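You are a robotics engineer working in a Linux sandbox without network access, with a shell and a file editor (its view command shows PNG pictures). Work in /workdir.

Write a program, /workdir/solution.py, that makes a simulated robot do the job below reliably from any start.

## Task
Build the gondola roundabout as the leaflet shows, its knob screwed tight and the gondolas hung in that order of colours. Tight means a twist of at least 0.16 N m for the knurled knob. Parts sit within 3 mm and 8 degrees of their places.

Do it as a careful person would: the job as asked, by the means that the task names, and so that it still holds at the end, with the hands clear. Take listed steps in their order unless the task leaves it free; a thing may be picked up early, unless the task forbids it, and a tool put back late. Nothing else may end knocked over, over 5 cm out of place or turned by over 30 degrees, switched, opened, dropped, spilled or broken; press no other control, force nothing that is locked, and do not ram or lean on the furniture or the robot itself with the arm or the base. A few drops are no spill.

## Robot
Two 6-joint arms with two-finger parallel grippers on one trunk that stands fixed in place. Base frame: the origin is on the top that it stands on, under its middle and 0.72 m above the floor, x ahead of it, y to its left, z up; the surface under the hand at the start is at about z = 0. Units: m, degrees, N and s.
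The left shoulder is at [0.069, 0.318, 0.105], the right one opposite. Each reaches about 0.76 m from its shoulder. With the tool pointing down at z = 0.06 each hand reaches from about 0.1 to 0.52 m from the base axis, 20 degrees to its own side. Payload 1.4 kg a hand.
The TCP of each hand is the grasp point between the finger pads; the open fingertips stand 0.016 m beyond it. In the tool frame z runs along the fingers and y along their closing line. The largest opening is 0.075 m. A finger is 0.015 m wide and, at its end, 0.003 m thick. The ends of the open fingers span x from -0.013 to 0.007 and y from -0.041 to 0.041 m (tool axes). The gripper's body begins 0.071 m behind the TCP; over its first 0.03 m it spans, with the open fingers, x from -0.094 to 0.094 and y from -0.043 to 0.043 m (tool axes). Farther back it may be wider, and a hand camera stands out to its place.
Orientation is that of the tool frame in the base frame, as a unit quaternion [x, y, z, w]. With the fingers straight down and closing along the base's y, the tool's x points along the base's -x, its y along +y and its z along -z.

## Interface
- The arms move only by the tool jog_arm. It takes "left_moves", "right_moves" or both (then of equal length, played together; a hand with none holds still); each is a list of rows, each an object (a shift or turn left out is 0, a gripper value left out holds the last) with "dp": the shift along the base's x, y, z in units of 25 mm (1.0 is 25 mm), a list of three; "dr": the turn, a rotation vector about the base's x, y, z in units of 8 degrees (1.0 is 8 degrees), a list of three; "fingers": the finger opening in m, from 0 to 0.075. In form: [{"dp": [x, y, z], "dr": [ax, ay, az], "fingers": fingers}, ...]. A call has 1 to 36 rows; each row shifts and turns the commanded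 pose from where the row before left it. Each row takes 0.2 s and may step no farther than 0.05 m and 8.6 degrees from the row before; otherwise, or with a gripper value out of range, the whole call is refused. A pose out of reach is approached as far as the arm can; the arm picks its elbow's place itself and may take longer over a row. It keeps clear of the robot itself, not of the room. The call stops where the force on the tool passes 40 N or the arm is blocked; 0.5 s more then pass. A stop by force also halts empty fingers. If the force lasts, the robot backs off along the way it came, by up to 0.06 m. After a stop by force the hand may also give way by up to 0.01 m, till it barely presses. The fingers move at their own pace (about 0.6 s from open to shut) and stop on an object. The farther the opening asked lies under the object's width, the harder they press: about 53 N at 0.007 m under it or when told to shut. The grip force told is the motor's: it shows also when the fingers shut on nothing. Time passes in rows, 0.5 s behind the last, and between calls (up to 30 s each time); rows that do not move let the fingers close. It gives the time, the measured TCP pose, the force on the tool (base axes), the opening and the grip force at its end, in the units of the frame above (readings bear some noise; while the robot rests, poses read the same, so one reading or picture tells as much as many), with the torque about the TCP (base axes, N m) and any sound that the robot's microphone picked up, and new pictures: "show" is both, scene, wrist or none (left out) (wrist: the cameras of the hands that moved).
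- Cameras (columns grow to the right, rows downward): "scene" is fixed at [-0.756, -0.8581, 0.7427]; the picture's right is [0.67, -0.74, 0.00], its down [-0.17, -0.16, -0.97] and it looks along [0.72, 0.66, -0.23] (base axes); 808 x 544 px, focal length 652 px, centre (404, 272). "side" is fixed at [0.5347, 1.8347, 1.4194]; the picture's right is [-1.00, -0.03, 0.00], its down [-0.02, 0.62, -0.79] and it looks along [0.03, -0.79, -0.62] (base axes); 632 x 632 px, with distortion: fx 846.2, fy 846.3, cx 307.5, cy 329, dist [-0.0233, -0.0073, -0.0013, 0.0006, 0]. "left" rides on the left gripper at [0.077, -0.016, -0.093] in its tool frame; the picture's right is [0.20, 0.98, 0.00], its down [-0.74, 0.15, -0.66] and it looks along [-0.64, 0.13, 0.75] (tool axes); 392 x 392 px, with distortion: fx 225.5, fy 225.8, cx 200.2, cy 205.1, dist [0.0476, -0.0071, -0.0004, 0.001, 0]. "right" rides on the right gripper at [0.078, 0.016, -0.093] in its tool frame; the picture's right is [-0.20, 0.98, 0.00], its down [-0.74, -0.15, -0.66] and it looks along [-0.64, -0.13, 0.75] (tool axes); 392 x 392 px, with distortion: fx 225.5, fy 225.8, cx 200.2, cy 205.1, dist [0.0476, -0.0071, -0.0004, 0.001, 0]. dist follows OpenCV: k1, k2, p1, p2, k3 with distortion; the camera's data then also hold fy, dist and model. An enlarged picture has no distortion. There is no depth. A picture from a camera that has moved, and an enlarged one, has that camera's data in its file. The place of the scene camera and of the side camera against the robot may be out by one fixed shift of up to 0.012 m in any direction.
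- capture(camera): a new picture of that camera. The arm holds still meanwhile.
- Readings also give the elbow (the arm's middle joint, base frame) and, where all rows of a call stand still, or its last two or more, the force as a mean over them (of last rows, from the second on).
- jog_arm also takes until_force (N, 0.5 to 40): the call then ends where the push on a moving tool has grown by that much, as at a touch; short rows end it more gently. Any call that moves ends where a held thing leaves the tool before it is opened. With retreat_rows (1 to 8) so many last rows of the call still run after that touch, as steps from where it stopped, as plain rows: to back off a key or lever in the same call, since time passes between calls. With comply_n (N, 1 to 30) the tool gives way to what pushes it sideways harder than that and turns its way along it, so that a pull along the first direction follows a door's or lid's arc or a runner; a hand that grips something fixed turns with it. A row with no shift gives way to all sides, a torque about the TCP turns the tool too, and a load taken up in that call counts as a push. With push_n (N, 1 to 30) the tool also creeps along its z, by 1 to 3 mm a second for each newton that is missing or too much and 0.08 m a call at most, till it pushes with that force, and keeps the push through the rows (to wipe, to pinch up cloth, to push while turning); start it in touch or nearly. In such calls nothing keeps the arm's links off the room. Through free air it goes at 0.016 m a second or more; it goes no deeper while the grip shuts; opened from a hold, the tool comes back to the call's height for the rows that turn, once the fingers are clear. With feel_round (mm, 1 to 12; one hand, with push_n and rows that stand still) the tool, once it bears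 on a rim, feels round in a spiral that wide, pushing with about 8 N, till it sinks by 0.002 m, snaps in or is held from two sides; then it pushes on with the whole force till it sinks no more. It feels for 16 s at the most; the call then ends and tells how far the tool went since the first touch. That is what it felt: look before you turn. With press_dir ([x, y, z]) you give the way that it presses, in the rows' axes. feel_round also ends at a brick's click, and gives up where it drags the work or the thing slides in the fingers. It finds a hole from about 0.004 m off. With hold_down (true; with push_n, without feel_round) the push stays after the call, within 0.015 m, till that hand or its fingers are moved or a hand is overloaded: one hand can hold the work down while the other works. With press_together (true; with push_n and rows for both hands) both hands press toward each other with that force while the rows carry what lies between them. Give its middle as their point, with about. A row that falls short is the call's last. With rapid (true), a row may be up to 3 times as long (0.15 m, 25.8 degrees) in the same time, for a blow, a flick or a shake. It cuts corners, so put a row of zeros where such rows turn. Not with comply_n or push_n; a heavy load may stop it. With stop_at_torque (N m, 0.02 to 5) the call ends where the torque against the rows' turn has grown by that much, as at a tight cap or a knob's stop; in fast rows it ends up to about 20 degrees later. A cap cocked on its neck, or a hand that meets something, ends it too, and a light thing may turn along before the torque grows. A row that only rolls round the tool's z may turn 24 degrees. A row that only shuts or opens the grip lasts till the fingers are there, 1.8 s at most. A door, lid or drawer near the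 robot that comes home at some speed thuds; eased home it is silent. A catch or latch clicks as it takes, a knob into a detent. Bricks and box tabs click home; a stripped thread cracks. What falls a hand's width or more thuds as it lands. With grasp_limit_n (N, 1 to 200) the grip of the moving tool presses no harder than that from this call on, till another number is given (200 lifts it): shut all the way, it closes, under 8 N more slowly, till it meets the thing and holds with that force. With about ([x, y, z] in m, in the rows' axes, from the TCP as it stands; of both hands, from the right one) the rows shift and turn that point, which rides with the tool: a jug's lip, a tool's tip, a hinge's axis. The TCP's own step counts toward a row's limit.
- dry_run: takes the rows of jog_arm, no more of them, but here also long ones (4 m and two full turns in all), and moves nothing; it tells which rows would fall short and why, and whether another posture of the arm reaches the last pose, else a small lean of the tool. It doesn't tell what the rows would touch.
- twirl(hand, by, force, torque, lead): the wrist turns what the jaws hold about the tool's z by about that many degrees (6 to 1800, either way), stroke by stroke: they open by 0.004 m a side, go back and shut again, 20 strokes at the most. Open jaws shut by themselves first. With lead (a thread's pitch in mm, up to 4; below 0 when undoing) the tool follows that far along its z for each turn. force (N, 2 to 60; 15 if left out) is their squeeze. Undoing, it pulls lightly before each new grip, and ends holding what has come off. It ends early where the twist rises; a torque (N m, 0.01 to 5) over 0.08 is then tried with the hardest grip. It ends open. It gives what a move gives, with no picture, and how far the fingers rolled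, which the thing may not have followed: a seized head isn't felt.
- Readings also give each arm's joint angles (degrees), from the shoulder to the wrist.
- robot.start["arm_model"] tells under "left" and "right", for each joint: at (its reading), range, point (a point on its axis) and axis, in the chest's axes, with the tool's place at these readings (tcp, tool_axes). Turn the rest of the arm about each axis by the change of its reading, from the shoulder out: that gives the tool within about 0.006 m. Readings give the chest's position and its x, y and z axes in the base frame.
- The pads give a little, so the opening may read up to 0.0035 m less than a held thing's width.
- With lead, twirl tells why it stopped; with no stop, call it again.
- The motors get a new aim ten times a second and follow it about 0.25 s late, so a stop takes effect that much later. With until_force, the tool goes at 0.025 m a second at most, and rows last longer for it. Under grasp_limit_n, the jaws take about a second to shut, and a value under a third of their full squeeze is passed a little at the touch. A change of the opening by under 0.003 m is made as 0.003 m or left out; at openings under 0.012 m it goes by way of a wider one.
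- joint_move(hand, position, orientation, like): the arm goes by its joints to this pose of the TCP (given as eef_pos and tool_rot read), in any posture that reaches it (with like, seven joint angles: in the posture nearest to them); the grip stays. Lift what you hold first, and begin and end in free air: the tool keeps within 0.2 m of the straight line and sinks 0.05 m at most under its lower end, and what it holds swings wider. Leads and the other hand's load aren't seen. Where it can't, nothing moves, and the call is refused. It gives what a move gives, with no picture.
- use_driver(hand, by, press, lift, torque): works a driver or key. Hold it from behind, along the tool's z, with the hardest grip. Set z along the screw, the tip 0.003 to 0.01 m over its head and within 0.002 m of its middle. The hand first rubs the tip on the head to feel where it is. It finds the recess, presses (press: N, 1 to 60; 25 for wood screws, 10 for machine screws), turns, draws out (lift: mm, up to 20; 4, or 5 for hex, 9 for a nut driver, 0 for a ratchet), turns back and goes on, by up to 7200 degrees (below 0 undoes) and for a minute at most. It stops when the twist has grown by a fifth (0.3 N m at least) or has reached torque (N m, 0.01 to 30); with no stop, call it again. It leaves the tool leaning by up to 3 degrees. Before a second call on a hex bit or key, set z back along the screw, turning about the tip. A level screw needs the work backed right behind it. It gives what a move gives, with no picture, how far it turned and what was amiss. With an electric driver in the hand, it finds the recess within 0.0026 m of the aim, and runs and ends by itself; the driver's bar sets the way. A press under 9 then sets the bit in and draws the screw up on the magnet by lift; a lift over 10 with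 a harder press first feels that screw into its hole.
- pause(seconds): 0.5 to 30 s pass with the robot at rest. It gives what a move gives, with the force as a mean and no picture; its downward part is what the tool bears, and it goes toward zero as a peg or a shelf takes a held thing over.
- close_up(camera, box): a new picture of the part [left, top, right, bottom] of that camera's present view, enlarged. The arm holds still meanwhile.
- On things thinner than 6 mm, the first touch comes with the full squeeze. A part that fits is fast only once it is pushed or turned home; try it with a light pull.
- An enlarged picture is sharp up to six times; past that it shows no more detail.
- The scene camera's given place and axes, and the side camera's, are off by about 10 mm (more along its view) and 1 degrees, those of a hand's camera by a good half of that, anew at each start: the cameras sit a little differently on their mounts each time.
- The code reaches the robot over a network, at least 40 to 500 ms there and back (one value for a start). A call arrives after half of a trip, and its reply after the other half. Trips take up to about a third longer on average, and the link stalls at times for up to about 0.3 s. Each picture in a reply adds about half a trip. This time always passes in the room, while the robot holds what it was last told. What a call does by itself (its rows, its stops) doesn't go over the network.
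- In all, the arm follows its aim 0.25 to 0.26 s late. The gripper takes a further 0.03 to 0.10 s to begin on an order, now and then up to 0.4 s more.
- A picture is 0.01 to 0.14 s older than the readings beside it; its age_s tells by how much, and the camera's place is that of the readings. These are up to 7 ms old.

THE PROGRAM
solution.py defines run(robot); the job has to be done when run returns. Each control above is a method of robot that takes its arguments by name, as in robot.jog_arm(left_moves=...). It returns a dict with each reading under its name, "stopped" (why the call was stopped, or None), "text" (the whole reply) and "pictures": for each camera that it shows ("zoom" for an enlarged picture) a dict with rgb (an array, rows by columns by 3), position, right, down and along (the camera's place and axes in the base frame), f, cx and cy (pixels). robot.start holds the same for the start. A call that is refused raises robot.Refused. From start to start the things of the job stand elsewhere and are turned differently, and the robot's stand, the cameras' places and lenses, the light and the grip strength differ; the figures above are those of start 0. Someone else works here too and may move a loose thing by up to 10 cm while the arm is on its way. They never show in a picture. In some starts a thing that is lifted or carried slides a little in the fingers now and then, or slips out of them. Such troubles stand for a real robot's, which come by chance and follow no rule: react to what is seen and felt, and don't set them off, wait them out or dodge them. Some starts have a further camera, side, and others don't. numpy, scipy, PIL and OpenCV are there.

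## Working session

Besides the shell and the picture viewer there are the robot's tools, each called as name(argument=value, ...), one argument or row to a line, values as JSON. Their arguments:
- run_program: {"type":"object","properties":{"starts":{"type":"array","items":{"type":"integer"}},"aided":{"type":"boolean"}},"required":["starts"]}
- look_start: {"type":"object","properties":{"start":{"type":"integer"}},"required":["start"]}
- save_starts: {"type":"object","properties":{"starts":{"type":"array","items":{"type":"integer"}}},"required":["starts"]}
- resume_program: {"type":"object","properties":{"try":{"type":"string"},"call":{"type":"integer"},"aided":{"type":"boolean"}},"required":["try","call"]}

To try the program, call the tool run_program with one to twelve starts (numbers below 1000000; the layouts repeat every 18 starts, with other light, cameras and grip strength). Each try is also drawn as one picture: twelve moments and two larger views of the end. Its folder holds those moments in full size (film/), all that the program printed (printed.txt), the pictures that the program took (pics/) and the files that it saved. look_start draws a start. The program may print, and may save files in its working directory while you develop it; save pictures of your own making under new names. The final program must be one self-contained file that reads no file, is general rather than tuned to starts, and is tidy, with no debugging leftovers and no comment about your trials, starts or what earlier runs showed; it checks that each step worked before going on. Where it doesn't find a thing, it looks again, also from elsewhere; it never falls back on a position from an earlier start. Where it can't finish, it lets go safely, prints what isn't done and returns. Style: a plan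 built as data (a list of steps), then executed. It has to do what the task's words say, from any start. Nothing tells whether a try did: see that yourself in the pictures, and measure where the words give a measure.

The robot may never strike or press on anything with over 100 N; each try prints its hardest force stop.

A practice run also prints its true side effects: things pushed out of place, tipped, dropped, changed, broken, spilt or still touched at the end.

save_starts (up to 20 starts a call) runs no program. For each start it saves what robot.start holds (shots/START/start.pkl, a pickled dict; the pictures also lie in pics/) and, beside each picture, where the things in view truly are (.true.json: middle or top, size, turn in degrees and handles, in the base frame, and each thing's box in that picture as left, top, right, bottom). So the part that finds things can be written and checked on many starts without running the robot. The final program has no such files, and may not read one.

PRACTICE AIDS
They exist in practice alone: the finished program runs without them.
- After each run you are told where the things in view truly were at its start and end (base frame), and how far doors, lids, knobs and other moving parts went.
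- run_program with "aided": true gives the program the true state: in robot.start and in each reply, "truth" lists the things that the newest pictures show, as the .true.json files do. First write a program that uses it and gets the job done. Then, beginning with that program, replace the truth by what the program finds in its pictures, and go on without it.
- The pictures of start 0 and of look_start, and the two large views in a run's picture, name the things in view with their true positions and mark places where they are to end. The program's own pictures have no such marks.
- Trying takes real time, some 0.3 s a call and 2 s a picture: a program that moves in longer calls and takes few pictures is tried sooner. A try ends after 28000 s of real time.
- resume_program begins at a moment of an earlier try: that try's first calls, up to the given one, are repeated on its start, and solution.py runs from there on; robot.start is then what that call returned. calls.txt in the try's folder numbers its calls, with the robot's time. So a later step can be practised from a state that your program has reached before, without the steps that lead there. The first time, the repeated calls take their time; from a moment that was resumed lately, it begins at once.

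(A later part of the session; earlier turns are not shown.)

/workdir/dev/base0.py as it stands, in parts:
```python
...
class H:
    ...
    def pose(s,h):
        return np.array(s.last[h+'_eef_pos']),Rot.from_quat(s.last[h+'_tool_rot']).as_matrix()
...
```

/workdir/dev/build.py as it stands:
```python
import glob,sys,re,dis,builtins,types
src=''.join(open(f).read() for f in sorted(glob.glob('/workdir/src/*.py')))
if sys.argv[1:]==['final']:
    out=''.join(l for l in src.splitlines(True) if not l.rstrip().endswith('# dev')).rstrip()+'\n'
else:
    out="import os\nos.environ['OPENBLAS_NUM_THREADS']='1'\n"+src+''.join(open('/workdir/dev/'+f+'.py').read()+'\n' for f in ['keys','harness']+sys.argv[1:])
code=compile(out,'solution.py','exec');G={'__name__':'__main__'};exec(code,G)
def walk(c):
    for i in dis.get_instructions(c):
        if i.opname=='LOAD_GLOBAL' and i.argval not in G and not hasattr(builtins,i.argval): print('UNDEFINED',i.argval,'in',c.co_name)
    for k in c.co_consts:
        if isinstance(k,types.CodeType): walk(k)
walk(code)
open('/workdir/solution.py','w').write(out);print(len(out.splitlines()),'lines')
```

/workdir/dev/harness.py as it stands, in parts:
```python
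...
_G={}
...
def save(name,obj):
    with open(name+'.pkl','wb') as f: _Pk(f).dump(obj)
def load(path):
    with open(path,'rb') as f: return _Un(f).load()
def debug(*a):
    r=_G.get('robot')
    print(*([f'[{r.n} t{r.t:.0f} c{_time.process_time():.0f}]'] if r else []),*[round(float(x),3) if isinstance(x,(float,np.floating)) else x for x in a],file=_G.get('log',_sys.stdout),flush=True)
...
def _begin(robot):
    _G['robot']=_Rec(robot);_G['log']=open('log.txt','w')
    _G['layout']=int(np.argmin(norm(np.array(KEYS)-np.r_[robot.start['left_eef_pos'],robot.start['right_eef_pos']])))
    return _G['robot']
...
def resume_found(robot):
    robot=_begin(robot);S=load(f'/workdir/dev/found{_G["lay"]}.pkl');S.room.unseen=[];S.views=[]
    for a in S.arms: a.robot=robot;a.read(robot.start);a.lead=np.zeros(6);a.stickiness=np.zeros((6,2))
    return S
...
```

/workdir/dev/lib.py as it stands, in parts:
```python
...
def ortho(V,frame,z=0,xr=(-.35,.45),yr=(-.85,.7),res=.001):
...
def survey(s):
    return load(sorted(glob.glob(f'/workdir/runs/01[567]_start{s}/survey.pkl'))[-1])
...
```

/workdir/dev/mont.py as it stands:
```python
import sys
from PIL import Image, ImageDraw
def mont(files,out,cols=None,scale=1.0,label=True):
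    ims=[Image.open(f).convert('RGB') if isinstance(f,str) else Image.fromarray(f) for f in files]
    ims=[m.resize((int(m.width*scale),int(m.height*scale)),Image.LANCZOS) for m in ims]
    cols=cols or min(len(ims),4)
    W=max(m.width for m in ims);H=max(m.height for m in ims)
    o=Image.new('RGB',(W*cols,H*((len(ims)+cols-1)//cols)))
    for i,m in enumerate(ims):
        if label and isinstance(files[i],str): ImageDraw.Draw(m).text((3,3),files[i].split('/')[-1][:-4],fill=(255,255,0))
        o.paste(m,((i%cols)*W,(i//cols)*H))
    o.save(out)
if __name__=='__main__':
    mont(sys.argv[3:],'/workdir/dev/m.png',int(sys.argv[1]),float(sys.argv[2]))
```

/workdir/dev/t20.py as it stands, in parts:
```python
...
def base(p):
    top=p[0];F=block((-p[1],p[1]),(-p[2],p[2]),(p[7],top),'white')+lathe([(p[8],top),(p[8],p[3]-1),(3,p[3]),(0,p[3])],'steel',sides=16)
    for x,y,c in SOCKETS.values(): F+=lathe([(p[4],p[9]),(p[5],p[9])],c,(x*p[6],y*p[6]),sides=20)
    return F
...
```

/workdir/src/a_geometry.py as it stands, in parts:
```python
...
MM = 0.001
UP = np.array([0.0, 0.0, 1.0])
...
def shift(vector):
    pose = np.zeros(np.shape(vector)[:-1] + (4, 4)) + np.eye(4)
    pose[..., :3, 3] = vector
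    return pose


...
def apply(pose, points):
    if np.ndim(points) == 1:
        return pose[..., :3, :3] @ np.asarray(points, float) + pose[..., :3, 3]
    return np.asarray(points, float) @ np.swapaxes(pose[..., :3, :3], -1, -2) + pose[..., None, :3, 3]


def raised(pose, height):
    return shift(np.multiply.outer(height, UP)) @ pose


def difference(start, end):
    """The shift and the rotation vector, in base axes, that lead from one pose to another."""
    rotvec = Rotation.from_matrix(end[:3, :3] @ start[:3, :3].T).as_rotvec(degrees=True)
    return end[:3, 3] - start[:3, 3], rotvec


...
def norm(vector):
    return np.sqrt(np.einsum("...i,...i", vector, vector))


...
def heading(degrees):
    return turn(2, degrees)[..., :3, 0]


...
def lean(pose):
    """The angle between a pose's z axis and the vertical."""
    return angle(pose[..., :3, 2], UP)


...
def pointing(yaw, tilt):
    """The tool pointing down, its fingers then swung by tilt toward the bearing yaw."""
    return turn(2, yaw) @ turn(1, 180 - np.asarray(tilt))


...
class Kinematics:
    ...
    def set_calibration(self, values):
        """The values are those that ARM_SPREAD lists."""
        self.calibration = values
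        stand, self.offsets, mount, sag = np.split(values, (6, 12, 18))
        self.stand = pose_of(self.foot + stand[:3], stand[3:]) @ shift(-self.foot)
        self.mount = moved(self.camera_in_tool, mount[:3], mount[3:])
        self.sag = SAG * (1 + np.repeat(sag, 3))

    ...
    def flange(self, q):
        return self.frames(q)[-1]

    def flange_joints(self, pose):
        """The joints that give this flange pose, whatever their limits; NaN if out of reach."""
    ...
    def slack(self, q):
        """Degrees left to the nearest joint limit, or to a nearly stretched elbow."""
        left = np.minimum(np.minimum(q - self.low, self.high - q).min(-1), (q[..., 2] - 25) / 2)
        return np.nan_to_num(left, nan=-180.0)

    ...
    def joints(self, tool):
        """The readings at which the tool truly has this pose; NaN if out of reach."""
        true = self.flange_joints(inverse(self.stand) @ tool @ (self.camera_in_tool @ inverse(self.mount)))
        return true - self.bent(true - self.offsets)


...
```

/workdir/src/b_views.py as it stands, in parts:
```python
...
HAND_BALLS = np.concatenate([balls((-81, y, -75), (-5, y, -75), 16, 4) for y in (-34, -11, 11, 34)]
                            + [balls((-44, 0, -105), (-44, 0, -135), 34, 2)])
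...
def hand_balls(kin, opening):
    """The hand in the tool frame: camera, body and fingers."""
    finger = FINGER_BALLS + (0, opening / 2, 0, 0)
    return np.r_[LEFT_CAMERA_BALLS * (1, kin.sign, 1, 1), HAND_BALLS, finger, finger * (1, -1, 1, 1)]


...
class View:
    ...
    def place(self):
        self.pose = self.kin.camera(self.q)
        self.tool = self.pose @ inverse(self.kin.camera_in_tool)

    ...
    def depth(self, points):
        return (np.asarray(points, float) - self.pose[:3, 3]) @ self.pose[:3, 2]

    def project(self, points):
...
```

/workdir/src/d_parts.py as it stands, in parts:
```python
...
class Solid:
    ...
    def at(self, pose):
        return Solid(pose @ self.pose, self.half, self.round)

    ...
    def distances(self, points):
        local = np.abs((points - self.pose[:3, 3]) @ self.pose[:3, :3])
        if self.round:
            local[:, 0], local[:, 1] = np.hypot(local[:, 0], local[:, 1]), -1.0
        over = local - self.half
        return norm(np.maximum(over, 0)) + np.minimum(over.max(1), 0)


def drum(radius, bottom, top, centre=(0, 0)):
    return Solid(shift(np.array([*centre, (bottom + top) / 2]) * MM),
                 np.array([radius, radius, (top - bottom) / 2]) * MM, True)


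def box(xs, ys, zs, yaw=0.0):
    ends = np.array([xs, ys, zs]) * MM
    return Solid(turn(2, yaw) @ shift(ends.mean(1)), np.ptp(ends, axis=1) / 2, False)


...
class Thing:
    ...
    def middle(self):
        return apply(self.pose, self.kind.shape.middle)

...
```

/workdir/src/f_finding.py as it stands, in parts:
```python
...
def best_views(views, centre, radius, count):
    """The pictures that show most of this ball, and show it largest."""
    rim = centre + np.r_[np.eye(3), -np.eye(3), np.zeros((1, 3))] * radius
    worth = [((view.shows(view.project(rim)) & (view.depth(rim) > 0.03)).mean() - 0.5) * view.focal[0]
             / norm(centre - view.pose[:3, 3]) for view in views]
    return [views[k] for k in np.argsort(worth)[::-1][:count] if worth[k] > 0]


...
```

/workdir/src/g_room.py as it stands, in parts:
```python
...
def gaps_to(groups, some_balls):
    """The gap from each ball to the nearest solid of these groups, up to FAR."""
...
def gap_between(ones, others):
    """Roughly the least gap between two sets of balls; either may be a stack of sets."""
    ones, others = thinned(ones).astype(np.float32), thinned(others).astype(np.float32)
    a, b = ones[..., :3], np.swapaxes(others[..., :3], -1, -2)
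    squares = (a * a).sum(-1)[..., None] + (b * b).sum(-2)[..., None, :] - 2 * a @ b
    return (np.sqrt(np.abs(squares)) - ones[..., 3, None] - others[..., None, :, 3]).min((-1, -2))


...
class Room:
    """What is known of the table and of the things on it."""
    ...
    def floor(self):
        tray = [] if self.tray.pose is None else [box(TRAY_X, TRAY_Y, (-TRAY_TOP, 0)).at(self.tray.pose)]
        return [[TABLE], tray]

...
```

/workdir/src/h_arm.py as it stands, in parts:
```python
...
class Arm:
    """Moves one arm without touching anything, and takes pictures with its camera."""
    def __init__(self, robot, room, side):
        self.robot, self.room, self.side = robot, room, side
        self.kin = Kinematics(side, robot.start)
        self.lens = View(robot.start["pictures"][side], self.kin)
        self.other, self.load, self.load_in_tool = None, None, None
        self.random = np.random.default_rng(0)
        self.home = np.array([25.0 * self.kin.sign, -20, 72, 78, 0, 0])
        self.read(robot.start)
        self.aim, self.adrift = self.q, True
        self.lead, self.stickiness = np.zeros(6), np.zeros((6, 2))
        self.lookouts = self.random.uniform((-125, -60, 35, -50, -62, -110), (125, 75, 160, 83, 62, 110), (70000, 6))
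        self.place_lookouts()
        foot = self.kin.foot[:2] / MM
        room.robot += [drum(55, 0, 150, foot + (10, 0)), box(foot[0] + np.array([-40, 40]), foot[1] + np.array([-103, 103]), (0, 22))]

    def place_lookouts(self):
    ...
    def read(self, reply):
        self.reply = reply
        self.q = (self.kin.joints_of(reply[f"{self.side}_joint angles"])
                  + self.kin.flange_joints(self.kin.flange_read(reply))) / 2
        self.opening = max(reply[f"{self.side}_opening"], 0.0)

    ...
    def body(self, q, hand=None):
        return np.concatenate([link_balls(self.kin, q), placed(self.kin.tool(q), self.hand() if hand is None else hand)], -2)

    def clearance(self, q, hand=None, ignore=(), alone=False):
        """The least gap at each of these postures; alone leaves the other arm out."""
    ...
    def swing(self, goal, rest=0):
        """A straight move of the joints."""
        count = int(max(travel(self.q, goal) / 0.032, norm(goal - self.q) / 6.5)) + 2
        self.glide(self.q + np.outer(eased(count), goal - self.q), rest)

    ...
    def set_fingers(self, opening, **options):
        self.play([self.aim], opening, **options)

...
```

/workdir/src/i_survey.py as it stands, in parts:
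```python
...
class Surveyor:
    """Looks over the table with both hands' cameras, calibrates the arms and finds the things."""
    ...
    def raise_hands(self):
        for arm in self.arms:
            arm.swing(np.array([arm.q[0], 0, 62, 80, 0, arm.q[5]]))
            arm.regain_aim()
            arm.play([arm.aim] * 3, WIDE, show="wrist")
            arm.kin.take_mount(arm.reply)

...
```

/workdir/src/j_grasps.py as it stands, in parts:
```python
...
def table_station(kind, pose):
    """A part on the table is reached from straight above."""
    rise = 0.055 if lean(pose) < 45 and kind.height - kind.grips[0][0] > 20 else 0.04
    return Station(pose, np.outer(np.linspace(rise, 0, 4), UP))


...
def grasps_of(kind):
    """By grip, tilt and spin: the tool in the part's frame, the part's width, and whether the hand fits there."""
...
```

```bash
cd /workdir/dev; cat > t25.py <<'EOF'
from lib import *
for s in range(18):
    S=load(f'found{s}.pkl');r=S.room
    print(s,r.base.pose[:2,3],[(p.name,p.middle[:2].round(3).tolist(),int(lean(p.pose))) for p in r.parts if p.pose is not None and (p.middle[0]<.17 or p.middle[0]>.47)])
print(S.arms[0].kin.foot,S.arms[0].kin.low,S.arms[0].kin.high)
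EOF
python t25.py; cat > x9.py <<'EOF'
def run(robot):
    robot=_begin(robot);room=Room([]);arms=[Arm(robot,room,s) for s in ('left','right')];arms[0].other,arms[1].other=arms[::-1]
    S=Surveyor(room,arms);S.raise_hands();room.unseen=[]
    for a in arms: a.set_fingers(.04);a.swing(a.home,2)
    a=arms[0];rows=[];P=a.kin.flange(a.aim)
    for T in [shift((.25,-.15,.1))@pointing(-135,42)]+[shift((.22-.01*k,-.17-.01*k,.015))@pointing(-135,42) for k in range(14)]+[shift((.25,-.15,-.03))@pointing(-135,42)]:
        by,rot=difference(P,T);P=T;rows.append({'dp':(by/.025).tolist(),'dr':(rot/8).tolist()})
    r=robot.dry_run(left_moves=rows);debug(r)
EOF
cd ..; python dev/build.py x9
```

```text
0 [0.309 0.347] [('knob', [0.116, -0.04], 0), ('purple gondola', [0.525, 0.492], 90)]
1 [0.257 0.196] [('house', [0.12, 0.556], 20), ('ring', [0.148, -0.173], 0), ('knob', [-0.007, -0.19], 0), ('orange gondola', [0.48, 0.35], 90)]
2 [0.357 0.15 ] [('fir 1', [0.513, 0.496], 0), ('fir 2', [0.514, 0.443], 0), ('knob', [0.118, -0.208], 0), ('purple gondola', [0.574, 0.303], 90), ('orange gondola', [0.501, 0.382], 0)]
3 [0.267 0.193] [('ring', [0.145, -0.186], 0), ('knob', [0.143, -0.318], 0), ('yellow gondola', [0.061, -0.108], 0)]
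4 [0.315 0.142] [('long sleeve', [0.1, 0.438], 0), ('ring', [0.144, -0.226], 0), ('red gondola', [0.542, 0.49], 90), ('purple gondola', [0.541, 0.449], 90)]
5 [0.273 0.197] [('house', [0.149, 0.554], 0), ('ring', [-0.028, -0.209], 0), ('knob', [0.159, -0.323], 0), ('orange gondola', [0.496, 0.386], 90)]
6 [0.368 0.29 ] [('blue flag', [0.474, 0.44], 1), ('red flag', [0.475, 0.508], 0), ('short sleeve', [0.161, -0.158], 0), ('yellow gondola', [0.116, -0.012], 0), ('red gondola', [0.6, 0.635], 90), ('orange gondola', [0.59, 0.479], 91)]
7 [0.35  0.147] [('fir 2', [0.49, 0.43], 0), ('short sleeve', [0.104, -0.233], 0), ('knob', [0.139, -0.408], 0)]
8 [0.362 0.196] [('fir 1', [0.502, 0.497], 0), ('fir 2', [0.483, 0.556], 0), ('ring', [0.139, -0.246], 0), ('red gondola', [0.559, 0.382], 90), ('green gondola', [0.489, -0.19], 0)]
9 [0.26  0.199] [('house', [0.142, 0.546], 0), ('short sleeve', [0.142, -0.18], 0), ('ring', [-0.004, -0.13], 0), ('knob', [0.084, -0.166], 0)]
10 [0.362 0.198] [('short sleeve', [0.144, -0.205], 0), ('red gondola', [0.155, 0.573], 91), ('orange gondola', [0.581, 0.547], 91), ('green gondola', [0.49, -0.196], 0)]
11 [0.26  0.193] [('short sleeve', [0.136, -0.194], 0), ('ring', [0.128, -0.37], 0), ('knob', [-0.021, -0.271], 0)]
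12 [0.314 0.147] [('knob', [0.141, -0.25], 0)]
13 [0.307 0.145] [('long sleeve', [0.099, 0.453], 0)]
14 [0.355 0.192] [('fir 1', [0.514, 0.519], 0), ('short sleeve', [0.158, -0.205], 0)]
15 [0.267 0.148] [('house', [0.159, 0.533], 0), ('ring', [0.153, -0.293], 0), ('orange gondola', [0.494, 0.303], 90)]
16 [0.292 0.349] [('long sleeve', [-0.007, 0.543], 0), ('short sleeve', [0.132, -0.183], 0), ('ring', [0.098, 0.002], 0), ('knob', [0.096, -0.097], 0)]
17 [0.304 0.347] [('house', [0.165, 0.698], 17), ('ring', [0.013, -0.078], 0), ('blue gondola', [0.53, 0.563], 91)]
[0.06  0.3   0.105] [-173.  -88.    2.  -88.  -88. -118.] [148. 118. 175.  88.  88. 118.]
1999 lines
```

resume_program(
  try="017_start12",
  call=100,
)

```text
start 12: the program crashed; ended at 367 s after 0 calls; force stops 0; side effects: none; picture: runs/025_start12/film.png
truly, at the start (base frame, m): roundabout base middle [0.31, 0.145, 0.098], turned -90.0 degrees; toy fir middle [0.444, 0.513, 0.044], turned -42.0 degrees; toy fir middle [0.457, 0.295, 0.044], turned 53.0 degrees; red slalom flag middle [0.415, 0.364, 0.041], turned -90.0 degrees; blue slalom flag middle [0.415, 0.296, 0.041], turned -90.0 degrees; station house middle [0.202, 0.514, 0.024], turned 62.0 degrees; station roof middle [0.23, 0.39, 0.02], turned -90.0 degrees; long mast sleeve middle [0.23, 0.305, 0.027], turned -90.0 degrees; short mast sleeve middle [0.226, -0.288, 0.021], turned 174.0 degrees; lift wheel middle [0.277, -0.434, 0.021], turned -137.0 degrees; red gondola middle [0.315, 0.313, 0.046], turned 24.0 degrees; yellow gondola middle [0.305, -0.18, 0.046], turned -90.0 degrees; blue gondola middle [0.338, 0.491, 0.046], turned 42.0 degrees; green gondola middle [0.282, -0.131, 0.046], turned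 89.0 degrees; orange gondola middle [0.308, 0.43, 0.046], turned 111.0 degrees; purple gondola middle [0.374, 0.288, 0.046], turned -151.0 degrees
truly, at the end (base frame, m): roundabout base middle [0.31, 0.145, 0.098], turned -90.0 degrees; toy fir middle [0.444, 0.513, 0.044], turned -42.0 degrees; toy fir middle [0.457, 0.295, 0.044], turned 53.0 degrees; red slalom flag middle [0.415, 0.364, 0.041], turned -90.0 degrees; blue slalom flag middle [0.415, 0.296, 0.041], turned -90.0 degrees; station house middle [0.202, 0.514, 0.024], turned 62.0 degrees; station roof middle [0.23, 0.39, 0.02], turned -90.0 degrees; long mast sleeve middle [0.23, 0.305, 0.027], turned -90.0 degrees; short mast sleeve middle [0.226, -0.288, 0.021], turned 174.0 degrees; lift wheel middle [0.277, -0.434, 0.021], turned -137.0 degrees; red gondola middle [0.315, 0.313, 0.046], turned 24.0 degrees; yellow gondola middle [0.305, -0.18, 0.046], turned -90.0 degrees; blue gondola middle [0.338, 0.491, 0.046], turned 42.0 degrees; green gondola middle [0.282, -0.131, 0.046], turned 89.0 degrees; orange gondola middle [0.308, 0.43, 0.046], turned 111.0 degrees; purple gondola middle [0.374, 0.288, 0.046], turned -151.0 degrees
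Traceback (most recent call last):
  File "solution.py", line 1992, in run
    robot=_begin(robot);room=Room([]);arms=[Arm(robot,room,s) for s in ('left','right')];arms[0].other,arms[1].other=arms[::-1]
                                            ~~~^^^^^^^^^^^^^^
  File "solution.py", line 1318, in __init__
    self.kin = Kinematics(side, robot.start)
               ~~~~~~~~~~^^^^^^^^^^^^^^^^^^^
  File "solution.py", line 142, in __init__
    self.take_mount(start)
    ~~~~~~~~~~~~~~~^^^^^^^
  File "solution.py", line 146, in take_mount
    self.told_mount = inverse(self.flange_read(reply)) @ camera_pose(reply["pictures"][self.side])
                                                                     ~~~~~~~~~~~~~~~~~^^^^^^^^^^^
KeyError: 'left'
```

```bash
cd /workdir; cat runs/025_start12/log.txt | cut -c1-2500
```

```text
(no output)
```

```bash
cd /workdir/dev; cat > x9.py <<'EOF'
def run(robot):
    _G['lay']=12;S=resume_found(robot);arms=S.arms;robot=_G['robot'];room=S.room
    for p in room.parts:p.pose=None
    room.base.pose=None
    for a in arms: a.kin.set_calibration(np.zeros(20));a.set_fingers(.04);a.swing(a.home,2)
    rng=np.random.default_rng(0);L=[]
    for a in arms[::-1]:
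        n=0
        while n<(500 if a.side=='right' else 300):
            pos=rng.uniform((-.06,-.45,.005),(.2,.1 if a.side=='right' else .6,.03));T=shift(pos)@pointing(rng.uniform(0,360),rng.uniform(-40,50))
            Ts=raised(T,np.linspace(.1,0,21));q=a.kin.flange_joints(Ts)
            if a.kin.slack(q).min()<2 or np.abs(q[:,4]).max()>76 or np.abs(np.diff(q,axis=0)).max()>30: continue
            c=a.clearance(q,alone=True)
            if c[-1]<-.03 or c[0]<-.02: continue
            n+=1;rows=[];P=a.kin.flange(a.aim);mid=np.r_[q[0,0],a.home[1:]]
            for T in [*a.kin.flange(np.r_[np.linspace(a.aim,mid,7)[1:],np.linspace(mid,q[0],10)[1:]]),*Ts]:
                by,rot=difference(P,T);P=T;rows.append({'dp':(by/.025).tolist(),'dr':(rot/8).tolist()})
            try: r=robot.dry_run(**{a.side+'_moves':rows})
            except robot.Refused as e: r=str(e)
            L.append((a.side,q,r))
            if n<4:debug(r)
    save('dry',L)
EOF
cd ..; python dev/build.py x9
```

```text
2013 lines
```

resume_program(
  try="017_start12",
  call=100,
)

```text
start 12: the program ran to its end; ended at 774 s after 804 calls; force stops 0; side effects: none; picture: runs/026_start12/film.png
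truly, at the start (base frame, m): roundabout base middle [0.31, 0.145, 0.098], turned -90.0 degrees; toy fir middle [0.444, 0.513, 0.044], turned -42.0 degrees; toy fir middle [0.457, 0.295, 0.044], turned 53.0 degrees; red slalom flag middle [0.415, 0.364, 0.041], turned -90.0 degrees; blue slalom flag middle [0.415, 0.296, 0.041], turned -90.0 degrees; station house middle [0.202, 0.514, 0.024], turned 62.0 degrees; station roof middle [0.23, 0.39, 0.02], turned -90.0 degrees; long mast sleeve middle [0.23, 0.305, 0.027], turned -90.0 degrees; short mast sleeve middle [0.226, -0.288, 0.021], turned 174.0 degrees; lift wheel middle [0.277, -0.434, 0.021], turned -137.0 degrees; red gondola middle [0.315, 0.313, 0.046], turned 24.0 degrees; yellow gondola middle [0.305, -0.18, 0.046], turned -90.0 degrees; blue gondola middle [0.338, 0.491, 0.046], turned 42.0 degrees; green gondola middle [0.282, -0.131, 0.046], turned 89.0 degrees; orange gondola middle [0.308, 0.43, 0.046], turned 111.0 degrees; purple gondola middle [0.374, 0.288, 0.046], turned -151.0 degrees
truly, at the end (base frame, m): roundabout base middle [0.31, 0.145, 0.098], turned -90.0 degrees; toy fir middle [0.444, 0.513, 0.044], turned -42.0 degrees; toy fir middle [0.457, 0.295, 0.044], turned 53.0 degrees; red slalom flag middle [0.415, 0.364, 0.041], turned -90.0 degrees; blue slalom flag middle [0.415, 0.296, 0.041], turned -90.0 degrees; station house middle [0.202, 0.514, 0.024], turned 62.0 degrees; station roof middle [0.23, 0.39, 0.02], turned -90.0 degrees; long mast sleeve middle [0.23, 0.305, 0.027], turned -90.0 degrees; short mast sleeve middle [0.226, -0.288, 0.021], turned 174.0 degrees; lift wheel middle [0.277, -0.434, 0.021], turned -137.0 degrees; red gondola middle [0.315, 0.313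, 0.046], turned 24.0 degrees; yellow gondola middle [0.305, -0.18, 0.046], turned -90.0 degrees; blue gondola middle [0.338, 0.491, 0.046], turned 42.0 degrees; green gondola middle [0.282, -0.131, 0.046], turned 89.0 degrees; orange gondola middle [0.308, 0.43, 0.046], turned 111.0 degrees; purple gondola middle [0.374, 0.288, 0.046], turned -151.0 degrees
```

```bash
cd /workdir; cat runs/026_start12/log.txt | cut -c1-1200
```

```text
[5 t374 c1] {'stopped': None, 'text': 'every row is in reach', 'every row is in reach': '', 'pictures': {}}
[6 t374 c1] {'stopped': None, 'text': "right hand would fall short: row 24, 25, 26, 27, 28, 29, 30, 31, 32, 33, 34, 35, 36 (row 24: the arm would meet the robot's body; short by 0.006 m and 0.0 degrees; no clear posture reaches the last pose from here; it does with the tool turned by [2.0, 14.0, 6.0] degrees about the base axes)", 'right hand would fall short': "row 24, 25, 26, 27, 28, 29, 30, 31, 32, 33, 34, 35, 36 (row 24: the arm would meet the robot's body; short by 0.006 m and 0.0 degrees; no clear posture reaches the last pose from here; it does with the tool turned by [2.0, 14.0, 6.0] degrees about the base axes)", 'pictures': {}}
[7 t374 c1] {'stopped': None, 'text': 'every row is in reach', 'every row is in reach': '', 'pictures': {}}
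[505 t374 c10] {'stopped': None, 'text': 'every row is in reach', 'every row is in reach': '', 'pictures': {}}
[506 t374 c10] {'stopped': None, 'text': "left hand would fall short: row 32, 33, 34, 35, 36 (row 32: the arm would meet the robot's body; short by 0.005 m and 0.0 degrees; no clear posture reaches the last pose from here; it does with the tool turned by [-7.0, 12.0, 6.0] degrees about the base axes)", 'left hand would fall short': "row 32, 33, 34, 35, 36 (row 32: the arm would meet the robot's body; short by 0.005 m and 0.0 degrees; no clear posture reaches the last pose from here; it does with the tool turned by [-7.0, 12.0, 6.0] degrees about the base axes)", 'pictures': {}}
[507 t374 c10] {'stopped': None, 'text': "left hand would fall short: row 23, 24, 25, 26, 27, 28, 29, 30, 31, 32, 33, 34, 35, 36 (row 23: the arm would meet the robot's body; short by 0.007 m and 0.0 degrees; no clear posture reaches the last pose from here; it does with the tool turned by [-2.0, 14.0, 5.0] degrees about the base axes)", 'left hand would fall short': "row 23, 24, 25, 26, 27, 28, 29, 30, 31, 32, 33, 34, 35, 36 (row 23: the arm would meet the robot's body; short by 0.007 m and 0.0 degrees; no clear posture reaches the last pose from here; it does with the tool turned by [-2.0, 14.0, 5.0] degrees about the base axes)", 'pictures': {}}
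```

```bash
cd /workdir/dev; cat > t26.py <<'EOF'
from lib import *
import re,collections
L=load('../runs/026_start12/dry.pkl');S=load('found12.pkl');room=S.room;room.unseen=[]
A={a.side:a for a in S.arms}
for a in S.arms:a.kin.set_calibration(np.zeros(20));a.opening=.04
why=collections.Counter();OK=[];BAD=[]
for side,q,r in L:
    t=r if isinstance(r,str) else r['text']
    m=re.search(r'\(row (\d+): ([^;]*);( short by ([\d.]+) m and ([\d.]+))?',t)
    if not m: why[t[:40]]+=1;OK+=[(side,x) for x in q[::2]] if 'every' in t else [];continue
    k=int(m[1])-16;why[m[2],k<1]+=1
    if k>=1 and 'body' in m[2]:
        sh=float(m[4])/.005;kk=k-sh
        if kk<0: continue
        OK+=[(side,x) for x in q[:int(kk):2]];BAD.append((side,np.array([np.interp(kk,range(21),c) for c in q.T])))
print(why,len(OK),len(BAD))
pickle.dump((OK,BAD),open('guard.pkl','wb'))
names=['trunk0','trunk1','Ldrum','Lplate','Rdrum','Rplate']
def gaps(side,q):
    a=A[side];body=a.body(q);parts=dict(zip(('upper','fore','wrist','cam','hand','fing'),np.split(body,np.cumsum([6,6,2,7,len(HAND_BALLS)]))));g={}
    parts['upper']=parts['upper'][3:]
    for n,s in zip(names,room.robot):
        for pn,b in parts.items(): g[(n if n[0]=='t' else ('own' if n[0].lower()==side[0] else 'oth')+n[1:]),pn]=(s.distances(b[:,:3])-b[:,3]).min()
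    for pn in ('cam','hand','fing'): g['upper',pn]=gap_between(parts[pn],body[:6])
    return g
G=[gaps(*b) for b in BAD];GO=[gaps(*b) for b in OK]
by=collections.defaultdict(list)
for g in G: k=min(g,key=g.get);by[k].append(g[k]*1000)
for k in G[0]:
    o=np.sort([g[k]*1000 for g in GO])
    if o[0]<60 or by[k]: print(k,'ok lowest',o[[0,3,10]].round(),'blocked n',len(by[k]),np.percentile(by[k],[0,25,50,75,100]).round() if by[k] else '')
EOF
python t26.py
```

```text
Counter({'every row is in reach': 587, ("the arm would meet the robot's body", False): 186, ("the arm would meet the robot's body", True): 24, ('the arm would meet the other arm', False): 2, ('the arm would meet the other arm', True): 1}) 7385 182
('trunk0', 'upper') ok lowest [55. 70. 73.] blocked n 0 
('trunk0', 'fore') ok lowest [40. 46. 50.] blocked n 0 
('trunk0', 'wrist') ok lowest [-20. -15. -11.] blocked n 2 [-22. -22. -21. -21. -21.]
('trunk0', 'cam') ok lowest [-28. -24. -24.] blocked n 3 [-18. -18. -18. -11.  -3.]
('trunk0', 'hand') ok lowest [-26. -26. -25.] blocked n 7 [-26. -25. -25. -19. -13.]
('trunk0', 'fing') ok lowest [-25. -24. -24.] blocked n 6 [-19. -17. -11.  -5.  -4.]
('trunk1', 'upper') ok lowest [15. 23. 26.] blocked n 0 
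('trunk1', 'fore') ok lowest [-12. -12. -12.] blocked n 1 [-3. -3. -3. -3. -3.]
('trunk1', 'wrist') ok lowest [-20. -20. -20.] blocked n 10 [-16.  -5.   6.  11.  23.]
('trunk1', 'cam') ok lowest [-20. -20. -19.] blocked n 2 [ 2.  7. 13. 18. 23.]
('trunk1', 'hand') ok lowest [-19. -19. -18.] blocked n 0 
('trunk1', 'fing') ok lowest [-20. -20. -19.] blocked n 0 
('othdrum', 'wrist') ok lowest [17. 27. 40.] blocked n 0 
('othdrum', 'cam') ok lowest [51. 51. 55.] blocked n 0 
('othdrum', 'hand') ok lowest [1. 1. 4.] blocked n 0 
('othdrum', 'fing') ok lowest [4. 5. 8.] blocked n 0 
('othplate', 'cam') ok lowest [19. 27. 48.] blocked n 0 
('othplate', 'hand') ok lowest [30. 43. 58.] blocked n 0 
('othplate', 'fing') ok lowest [10. 13. 24.] blocked n 0 
('owndrum', 'upper') ok lowest [25. 25. 30.] blocked n 0 
('owndrum', 'fore') ok lowest [22. 32. 42.] blocked n 0 
('owndrum', 'wrist') ok lowest [ 3.  6. 15.] blocked n 1 [-1. -1. -1. -1. -1.]
('owndrum', 'cam') ok lowest [-25. -20. -15.] blocked n 18 [-29. -20. -16.  -8.  12.]
('owndrum', 'hand') ok lowest [-10.  -4.  -2.] blocked n 58 [-16.  -3.   4.  12.  21.]
('owndrum', 'fing') ok lowest [-10.  -5.  -2.] blocked n 10 [-14.  -8.  -2.   1.   7.]
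('ownplate', 'cam') ok lowest [-13.  -6.   3.] blocked n 2 [11. 13. 14. 16. 18.]
('ownplate', 'hand') ok lowest [ 2.  8. 16.] blocked n 0 
('ownplate', 'fing') ok lowest [-3. -1.  1.] blocked n 19 [ 8. 13. 18. 22. 33.]
('upper', 'cam') ok lowest [-17. -15. -12.] blocked n 24 [-17. -14. -12. -10.  10.]
('upper', 'hand') ok lowest [1. 5. 7.] blocked n 17 [-0. 10. 11. 12. 36.]
('upper', 'fing') ok lowest [2. 5. 7.] blocked n 2 [ 9. 15. 20. 26. 32.]
```

```bash
cd /workdir/dev; cat >> t26.py <<'EOF'
for (side,q),g in zip(BAD,G):
    k=min(g,key=g.get)
    if k[1]=='fing' and g[k]>.005 or g[k]>.019:
        T=A[side].kin.flange(q);print(side[0],k,round(g[k]*1000),((T[:3,3]-A[side].kin.foot*(1,1,0))*1000).round(),T[:3,2].round(1),q.round())
EOF
python t26.py | tail -n +29; cat > t27.py <<'EOF'
from lib import *
S=survey(7)
for v in S.views:v.place();v.clear[:]=1
mont([ortho(S.views,np.eye(4),0.0,(-.12,.25),(-.5,.12),.0008)],'m.png')
EOF
python t27.py
```

```text
('ownplate', 'fing') ok lowest [-3. -1.  1.] blocked n 19 [ 8. 13. 18. 22. 33.]
('upper', 'cam') ok lowest [-17. -15. -12.] blocked n 24 [-17. -14. -12. -10.  10.]
('upper', 'hand') ok lowest [1. 5. 7.] blocked n 17 [-0. 10. 11. 12. 36.]
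('upper', 'fing') ok lowest [2. 5. 7.] blocked n 2 [ 9. 15. 20. 26. 32.]
r ('ownplate', 'fing') 8 [  40. -134.   43.] [ 0.5  0.  -0.9] [-90. -28. 144.  67.  28. -96.]
r ('trunk1', 'wrist') 23 [ 32. 155.  51.] [ 0.2  0.1 -1. ] [110. -31. 147.  63. -14. -92.]
r ('upper', 'fing') 9 [-77.  68.  95.] [-0.2 -0.1 -1. ] [143. -41. 136.  78.  10. -59.]
r ('ownplate', 'fing') 15 [-27. 163.  38.] [ 0.4  0.4 -0.8] [148. -20. 154.  54. -32. -75.]
r ('ownplate', 'fing') 8 [  25. -136.   34.] [-0.2 -0.  -1. ] [-52. -17. 143.  61. -10. -54.]
r ('owndrum', 'hand') 20 [122.  82.  22.] [ 0.1 -0.  -1. ] [ 56. -29. 151.  58.  -4. -95.]
r ('owndrum', 'hand') 21 [126. 138.  53.] [ 0.4  0.  -0.9] [  83.  -33.  153.   54.  -25. -105.]
r ('owndrum', 'hand') 20 [ -18. -131.   73.] [ 0.1  0.  -1. ] [-85. -33. 139.  74.   5. -93.]
r ('ownplate', 'fing') 16 [  -3. -145.   34.] [-0.2 -0.  -1. ] [-97. -27. 145.  61. -10.  80.]
r ('owndrum', 'fing') 7 [-93.  26. 104.] [-0.1  0.2 -1. ] [162. -42. 135.  80. -11.  56.]
r ('trunk1', 'cam') 23 [-88. 176.  66.] [-0.5  0.2 -0.8] [ 77. -31. 152.  53.  32. 100.]
r ('owndrum', 'hand') 20 [  52. -112.   69.] [-0.3 -0.1 -0.9] [-28. -17. 138.  73. -15. -47.]
r ('owndrum', 'fing') 6 [-79.  61.  96.] [ 0.   0.2 -1. ] [140. -42. 137.  77. -10.  52.]
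r ('ownplate', 'fing') 33 [  90. -145.   61.] [ 0.5  0.  -0.8] [-103.  -17.  146.   62.   31.   70.]
r ('ownplate', 'fing') 9 [  28. -139.   35.] [-0.1 -0.  -1. ] [-54. -30. 148.  62.  -5. -87.]
r ('ownplate', 'fing') 21 [  21. -140.   49.] [-0.6 -0.3 -0.8] [-50. -27. 145.  70. -40. 102.]
r ('ownplate', 'fing') 18 [-55. 147.  27.] [ 0.3  0.6 -0.7] [140. -35. 154.  52. -41.  77.]
r ('ownplate', 'fing') 26 [-18. 142.  59.] [ 0.2  0.1 -1. ] [131. -30. 145.  67. -13. -80.]
r ('ownplate', 'fing') 12 [ 53. 128.  35.] [ 0.5  0.1 -0.9] [ 82. -35. 149.  59. -26.  74.]
r ('ownplate', 'fing') 29 [ 119. -104.   63.] [ 0.5  0.3 -0.8] [-90. -11. 144.  66.  32.  58.]
r ('upper', 'hand') 36 [-24. 125.  76.] [-0.4 -0.2 -0.9] [ 67.  -4. 132.  77.  17.  33.]
r ('ownplate', 'fing') 20 [-76. 107.  42.] [ 0.1  0.  -1. ] [115. -32. 146.  67.  -7.  95.]
r ('ownplate', 'fing') 18 [ -9. 148.  26.] [-0.4 -0.1 -0.9] [ 60.  -1. 139.  60.  19.  44.]
l ('ownplate', 'fing') 26 [ -2. 163.  20.] [-0.5  0.3 -0.8] [ 71. -27. 150.  51.  33. -80.]
l ('upper', 'fing') 32 [ 17. 117.  77.] [ 0.3 -0.3 -0.9] [110.  -7. 131.  77. -12. -29.]
l ('ownplate', 'fing') 14 [ 59. 141.  24.] [ 0. -0. -1.] [ 86. -25. 148.  57.  -1. -88.]
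l ('upper', 'hand') 27 [   9. -129.   76.] [-0.4  0.  -0.9] [-47. -12. 136.  75. -19. -43.]
l ('ownplate', 'fing') 13 [-11. 139.  44.] [-0.2 -0.  -1. ] [100. -29. 144.  64.  10. -80.]
l ('ownplate', 'fing') 23 [ 39. 145.  53.] [ 0.3  0.  -0.9] [113. -25. 146.  64. -18. -75.]
l ('ownplate', 'fing') 22 [ -15. -152.   25.] [-0.3  0.  -1. ] [-63. -14. 145.  56. -15. -62.]
l ('ownplate', 'fing') 14 [-71. 131.  31.] [ 0.  0. -1.] [103. -28. 147.  61.  -1.  97.]
```

View /workdir/dev/m.png

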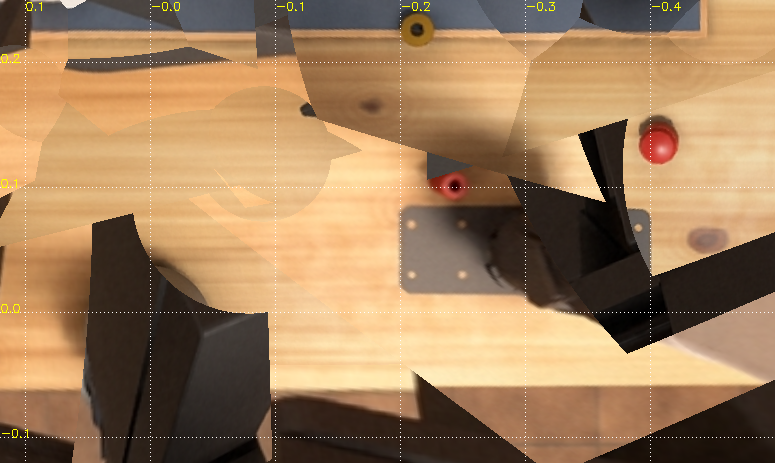

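```bash
cd /workdir/dev; cat > t27.py <<'EOF'
from lib import *
ims=[]
def wire(v,solids,S=1):
    im=v.rgb.copy()
    for s in solids:
        if s.round:
            c=heading(np.arange(0,361,15))*s.half[0];loops=[c+UP*s.half[2]*k for k in(-1,0,1)]
        else:
            c=np.array([(-1,-1,0),(1,-1,0),(1,1,0),(-1,1,0),(-1,-1,0)])*s.half;loops=[c+UP*s.half[2]*k for k in(-1,1)]+[np.array([p-UP*s.half[2],p+UP*s.half[2]]) for p in c]
        for l in loops:
            P=apply(s.pose,l)
            if v.depth(P).min()>.03: cv2.polylines(im,[v.project(P).round().astype(np.int32)],False,(0,255,255))
    return im
C={0:[],1:[],2:[]}
for s in (7,3,11,12,5,0,17):
    S=survey(s)
    for v in S.views:v.place();v.clear[:]=1
    for k,(a,c) in enumerate(((S.arms[1],(.06,-.3,.05)),(S.arms[0],(.06,.3,.05)),(None,(0,0,.06)))):
        for v in best_views([v for v in S.views if a is None or v.kin is not a.kin],np.array(c),.05,2):
            f=a and a.kin.foot[:2]/MM
            sol=[x.at(a.kin.stand) for x in (drum(40,0,140,f),box(f[0]+np.array([-36,36]),f[1]+np.array([-100,100]),(0,20)))] if a else [drum(50,0,50),drum(30,50,200)]
            C[k].append((norm(c-v.pose[:3,3])+norm(v.project(c)-196)/1500,wire(v,sol)))
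for k in C: ims+=[i for _,i in sorted(C[k],key=lambda x:x[0])[:(4,0,4)[k]]]
mont(ims,'m.png',4)
EOF
python t27.py
```

```text
(no output)
```

View /workdir/dev/m.png

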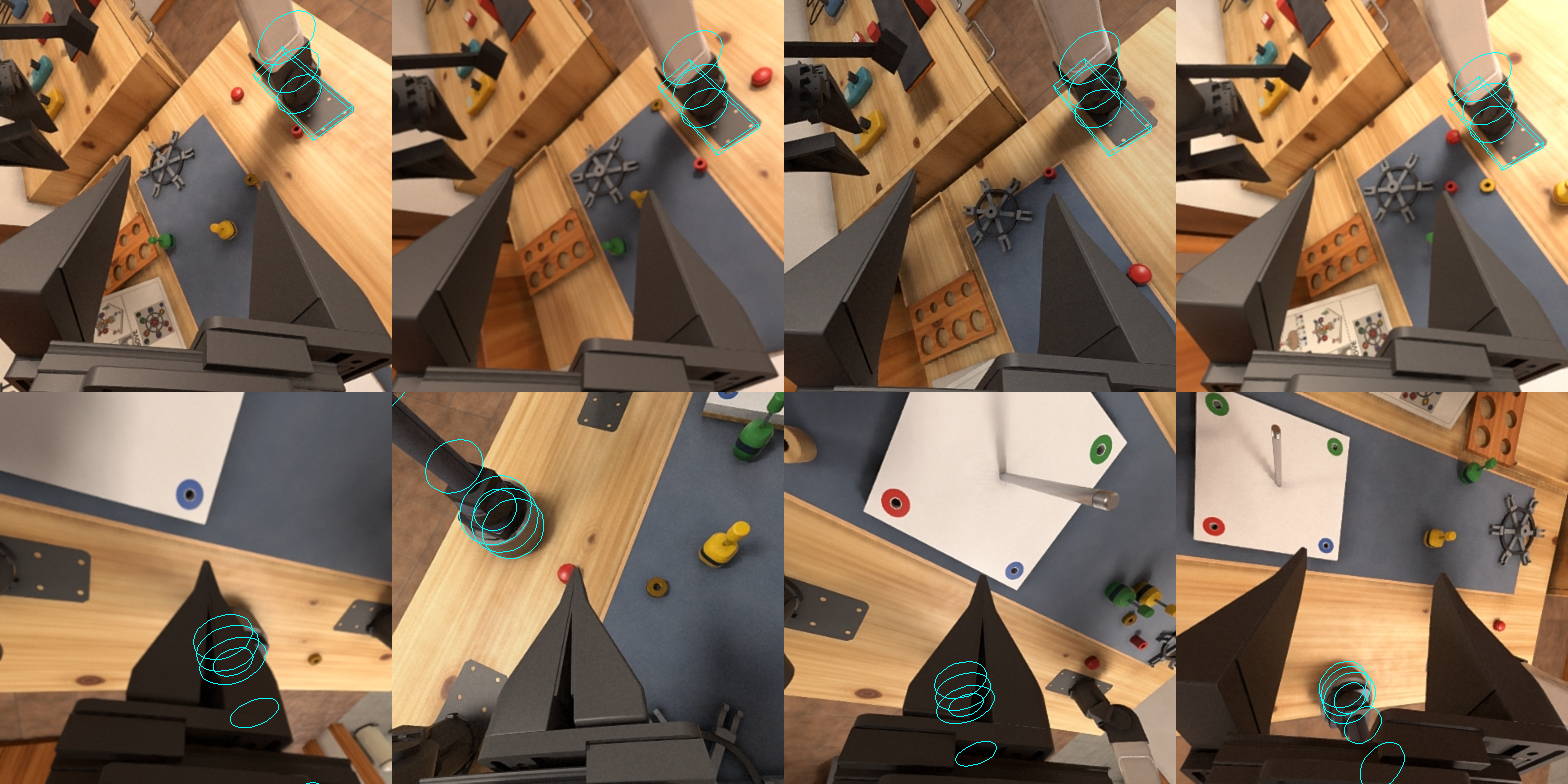

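```bash
cd /workdir; python - <<'EOF'
p='/workdir/src/h_arm.py';s=open(p).read()
s=s.replace('''        room.robot += [drum(55, 0, 150, foot + (10, 0)), box(foot[0] + np.array([-40, 40]), foot[1] + np.array([-103, 103]), (0, 22))]
''','''        room.robot += [drum(42, 0, 70, foot), drum(55, 70, 145, foot), box(foot[0] + np.array([-36, 36]), foot[1] + np.array([-100, 100]), (0, 5))]
''')
open(p,'w').write(s)
EOF
cat > dev/t28.py <<'EOF'
from lib import *
OUT=[];rng=np.random.default_rng(0)
for s in range(18):
    S=load(f'found{s}.pkl');room=S.room;room.unseen=[]
    room.robot=[drum(50,0,50),drum(36,50,160),box((-260,15),(-35,35),(100,800))]
    for a in S.arms:
        f=a.kin.foot[:2]/MM;room.robot+=[x.at(a.kin.stand) for x in (drum(42,0,70,f),drum(52,70,145,f),box(f[0]+np.array([-36,36]),f[1]+np.array([-100,100]),(0,5)))]
    for p in room.parts:
        if p.pose is None or p.middle[0]>.17: continue
        tools,widths,fits=grasps_of(p.kind);st=table_station(p.kind,p.pose);T=p.pose@tools
        ok=fits&(np.abs(T[...,2,1])<.2);cnt=[]
        for a in S.arms:
            q=a.kin.joints(raised(T[ok],np.linspace(.05,0,11)[:,None]));g=(a.kin.slack(q).min(0)>1.5)&(np.abs(q[...,4]).max(0)<80)&(np.abs(np.diff(q,axis=0)).max((0,2))<30);q=q[:,g];w=widths[ok][g]
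            if not g.any(): cnt.append(0);continue
            body=a.body(q[::5],hand_balls(a.kin,w.min()+.008))[...,3:,:]
            gap=np.minimum(gaps_to([[x] for x in room.robot],body).min((0,2)),(gaps_to(room.floor(),body)+.008*(body[...,3]<.004)).min((0,2)))
            idx=np.flatnonzero(gap>0);cnt.append(len(idx))
            if len(idx)<250: OUT+=[(s,p.name,a.side,w[i]+.008,q[:,i],gap[i]) for i in rng.permutation(idx)[:20]]
        print(s,p.name,p.middle[:2],cnt)
pickle.dump(OUT,open('cands.pkl','wb'));print(len(OUT))
EOF
cd dev; timeout 500 python t28.py
```

```text
0 knob [ 0.116 -0.04 ] [118, 123]
1 house [0.12  0.556] [128, 0]
1 ring [ 0.148 -0.173] [86, 194]
1 knob [-0.007 -0.19 ] [10, 137]
2 knob [ 0.118 -0.208] [29, 106]
3 ring [ 0.145 -0.186] [58, 177]
3 knob [ 0.143 -0.318] [0, 9]
3 yellow gondola [ 0.061 -0.108] [126, 335]
4 long sleeve [0.1   0.438] [197, 0]
4 ring [ 0.144 -0.226] [24, 103]
5 house [0.149 0.554] [224, 0]
5 ring [-0.028 -0.209] [0, 131]
5 knob [ 0.159 -0.323] [0, 54]
6 short sleeve [ 0.161 -0.158] [95, 212]
6 yellow gondola [ 0.116 -0.012] [270, 279]
7 short sleeve [ 0.104 -0.233] [7, 23]
7 knob [ 0.139 -0.408] [0, 167]
8 ring [ 0.139 -0.246] [11, 73]
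9 house [0.142 0.546] [235, 0]
9 short sleeve [ 0.142 -0.18 ] [73, 184]
9 ring [-0.004 -0.13 ] [19, 116]
9 knob [ 0.084 -0.166] [76, 145]
10 short sleeve [ 0.144 -0.205] [51, 164]
10 red gondola [0.155 0.573] [34, 0]
11 short sleeve [ 0.136 -0.194] [55, 171]
11 ring [ 0.128 -0.37 ] [0, 57]
11 knob [-0.021 -0.271] [0, 34]
12 knob [ 0.141 -0.25 ] [5, 45]
13 long sleeve [0.099 0.453] [219, 0]
14 short sleeve [ 0.158 -0.205] [52, 180]
15 house [0.159 0.533] [232, 0]
15 ring [ 0.153 -0.293] [0, 36]
16 long sleeve [-0.007  0.543] [258, 0]
16 short sleeve [ 0.132 -0.183] [68, 183]
16 ring [0.098 0.002] [85, 83]
16 knob [ 0.096 -0.097] [104, 147]
17 house [0.165 0.698] [108, 0]
17 ring [ 0.013 -0.078] [13, 31]
1054
```

```bash
cd /workdir/dev; sed -i 's/drum(52,70,145,f)/drum(34,70,135,f)/; s/if p.pose is None or p.middle\[0\]>.17: continue/if p.pose is None or not(p.middle[0]<.03 and p.middle[1]<0 or norm(p.middle[:2]-(.06,-.3))<.115): continue/; s/if len(idx)<250: OUT/OUT/; s/\[:20\]\]/[:60]]/' t28.py; timeout 500 python t28.py
cat > x9.py <<'EOF'
def run(robot):
    _G['lay']=12;S=resume_found(robot);arms=S.arms;robot=_G['robot'];room=S.room;A={a.side:a for a in arms};L=[]
    for a in arms: a.set_fingers(.036);a.swing(a.home,2)
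    def probe(side,q,w):
        a=A[side];rows=[];P=a.kin.flange(a.aim);mid=np.r_[q[0,0],a.home[1:4],q[0,4:]]
        for T in a.kin.flange(np.r_[np.linspace(a.aim,mid,10)[1:],np.linspace(mid,q[0],7)[1:],q]):
            by,rot=difference(P,T);P=T;rows.append({'dp':(by/.025).tolist(),'dr':(rot/8).tolist(),'fingers':float(w)})
        try: return robot.dry_run(**{side+'_moves':rows})['text']
        except robot.Refused as e: return str(e)
    C=_pickle.load(open('/workdir/dev/cands.pkl','rb'))
    for c in C: L.append((c,'home',probe(c[2],c[4],c[3])))
    bad=[c for c,_,t in L if 'row 2' in t][::8][:15]
    for c in bad:
        for w in (0,.075): L.append((c,f'row{w}',probe(c[2],c[4],w)))
    for a in arms: a.set_fingers(0.)
    for c in bad: L.append((c,'shut',probe(c[2],c[4],0)))
    for a in arms: a.set_fingers(0.036)
    arms[1].swing(np.r_[-120,-30,72,78,0,0],2)
    for c in C:
        if c[2]=='left': L.append((c,'away',probe(c[2],c[4],c[3])))
    save('dry',L)
EOF
cd ..; python dev/build.py x9
```

```text
1 knob [-0.007 -0.19 ] [12, 155]
2 knob [ 0.118 -0.208] [44, 159]
3 knob [ 0.143 -0.318] [0, 63]
4 ring [ 0.144 -0.226] [32, 158]
5 ring [-0.028 -0.209] [4, 146]
5 knob [ 0.159 -0.323] [3, 137]
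7 short sleeve [ 0.104 -0.233] [20, 79]
8 ring [ 0.139 -0.246] [23, 142]
9 ring [-0.004 -0.13 ] [19, 122]
11 ring [ 0.128 -0.37 ] [0, 148]
11 knob [-0.021 -0.271] [0, 88]
12 knob [ 0.141 -0.25 ] [23, 129]
15 ring [ 0.153 -0.293] [6, 119]
17 ring [ 0.013 -0.078] [13, 31]
1010
2012 lines
```

resume_program(
  try="017_start12",
  call=100,
)

```text
start 12: the program ran to its end; ended at 998 s after 1263 calls; force stops 0; side effects: none; picture: runs/027_start12/film.png
truly, at the start (base frame, m): roundabout base middle [0.31, 0.145, 0.098], turned -90.0 degrees; toy fir middle [0.444, 0.513, 0.044], turned -42.0 degrees; toy fir middle [0.457, 0.295, 0.044], turned 53.0 degrees; red slalom flag middle [0.415, 0.364, 0.041], turned -90.0 degrees; blue slalom flag middle [0.415, 0.296, 0.041], turned -90.0 degrees; station house middle [0.202, 0.514, 0.024], turned 62.0 degrees; station roof middle [0.23, 0.39, 0.02], turned -90.0 degrees; long mast sleeve middle [0.23, 0.305, 0.027], turned -90.0 degrees; short mast sleeve middle [0.226, -0.288, 0.021], turned 174.0 degrees; lift wheel middle [0.277, -0.434, 0.021], turned -137.0 degrees; red gondola middle [0.315, 0.313, 0.046], turned 24.0 degrees; yellow gondola middle [0.305, -0.18, 0.046], turned -90.0 degrees; blue gondola middle [0.338, 0.491, 0.046], turned 42.0 degrees; green gondola middle [0.282, -0.131, 0.046], turned 89.0 degrees; orange gondola middle [0.308, 0.43, 0.046], turned 111.0 degrees; purple gondola middle [0.374, 0.288, 0.046], turned -151.0 degrees
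truly, at the end (base frame, m): roundabout base middle [0.31, 0.145, 0.098], turned -90.0 degrees; toy fir middle [0.444, 0.513, 0.044], turned -42.0 degrees; toy fir middle [0.457, 0.295, 0.044], turned 53.0 degrees; red slalom flag middle [0.415, 0.364, 0.041], turned -90.0 degrees; blue slalom flag middle [0.415, 0.296, 0.041], turned -90.0 degrees; station house middle [0.202, 0.514, 0.024], turned 62.0 degrees; station roof middle [0.23, 0.39, 0.02], turned -90.0 degrees; long mast sleeve middle [0.23, 0.305, 0.027], turned -90.0 degrees; short mast sleeve middle [0.226, -0.288, 0.021], turned 174.0 degrees; lift wheel middle [0.277, -0.434, 0.021], turned -137.0 degrees; red gondola middle [0.315, 0.313, 0.046], turned 24.0 degrees; yellow gondola middle [0.305, -0.18, 0.046], turned -90.0 degrees; blue gondola middle [0.338, 0.491, 0.046], turned 42.0 degrees; green gondola middle [0.282, -0.131, 0.046], turned 89.0 degrees; orange gondola middle [0.308, 0.43, 0.046], turned 111.0 degrees; purple gondola middle [0.374, 0.288, 0.046], turned -151.0 degrees
```

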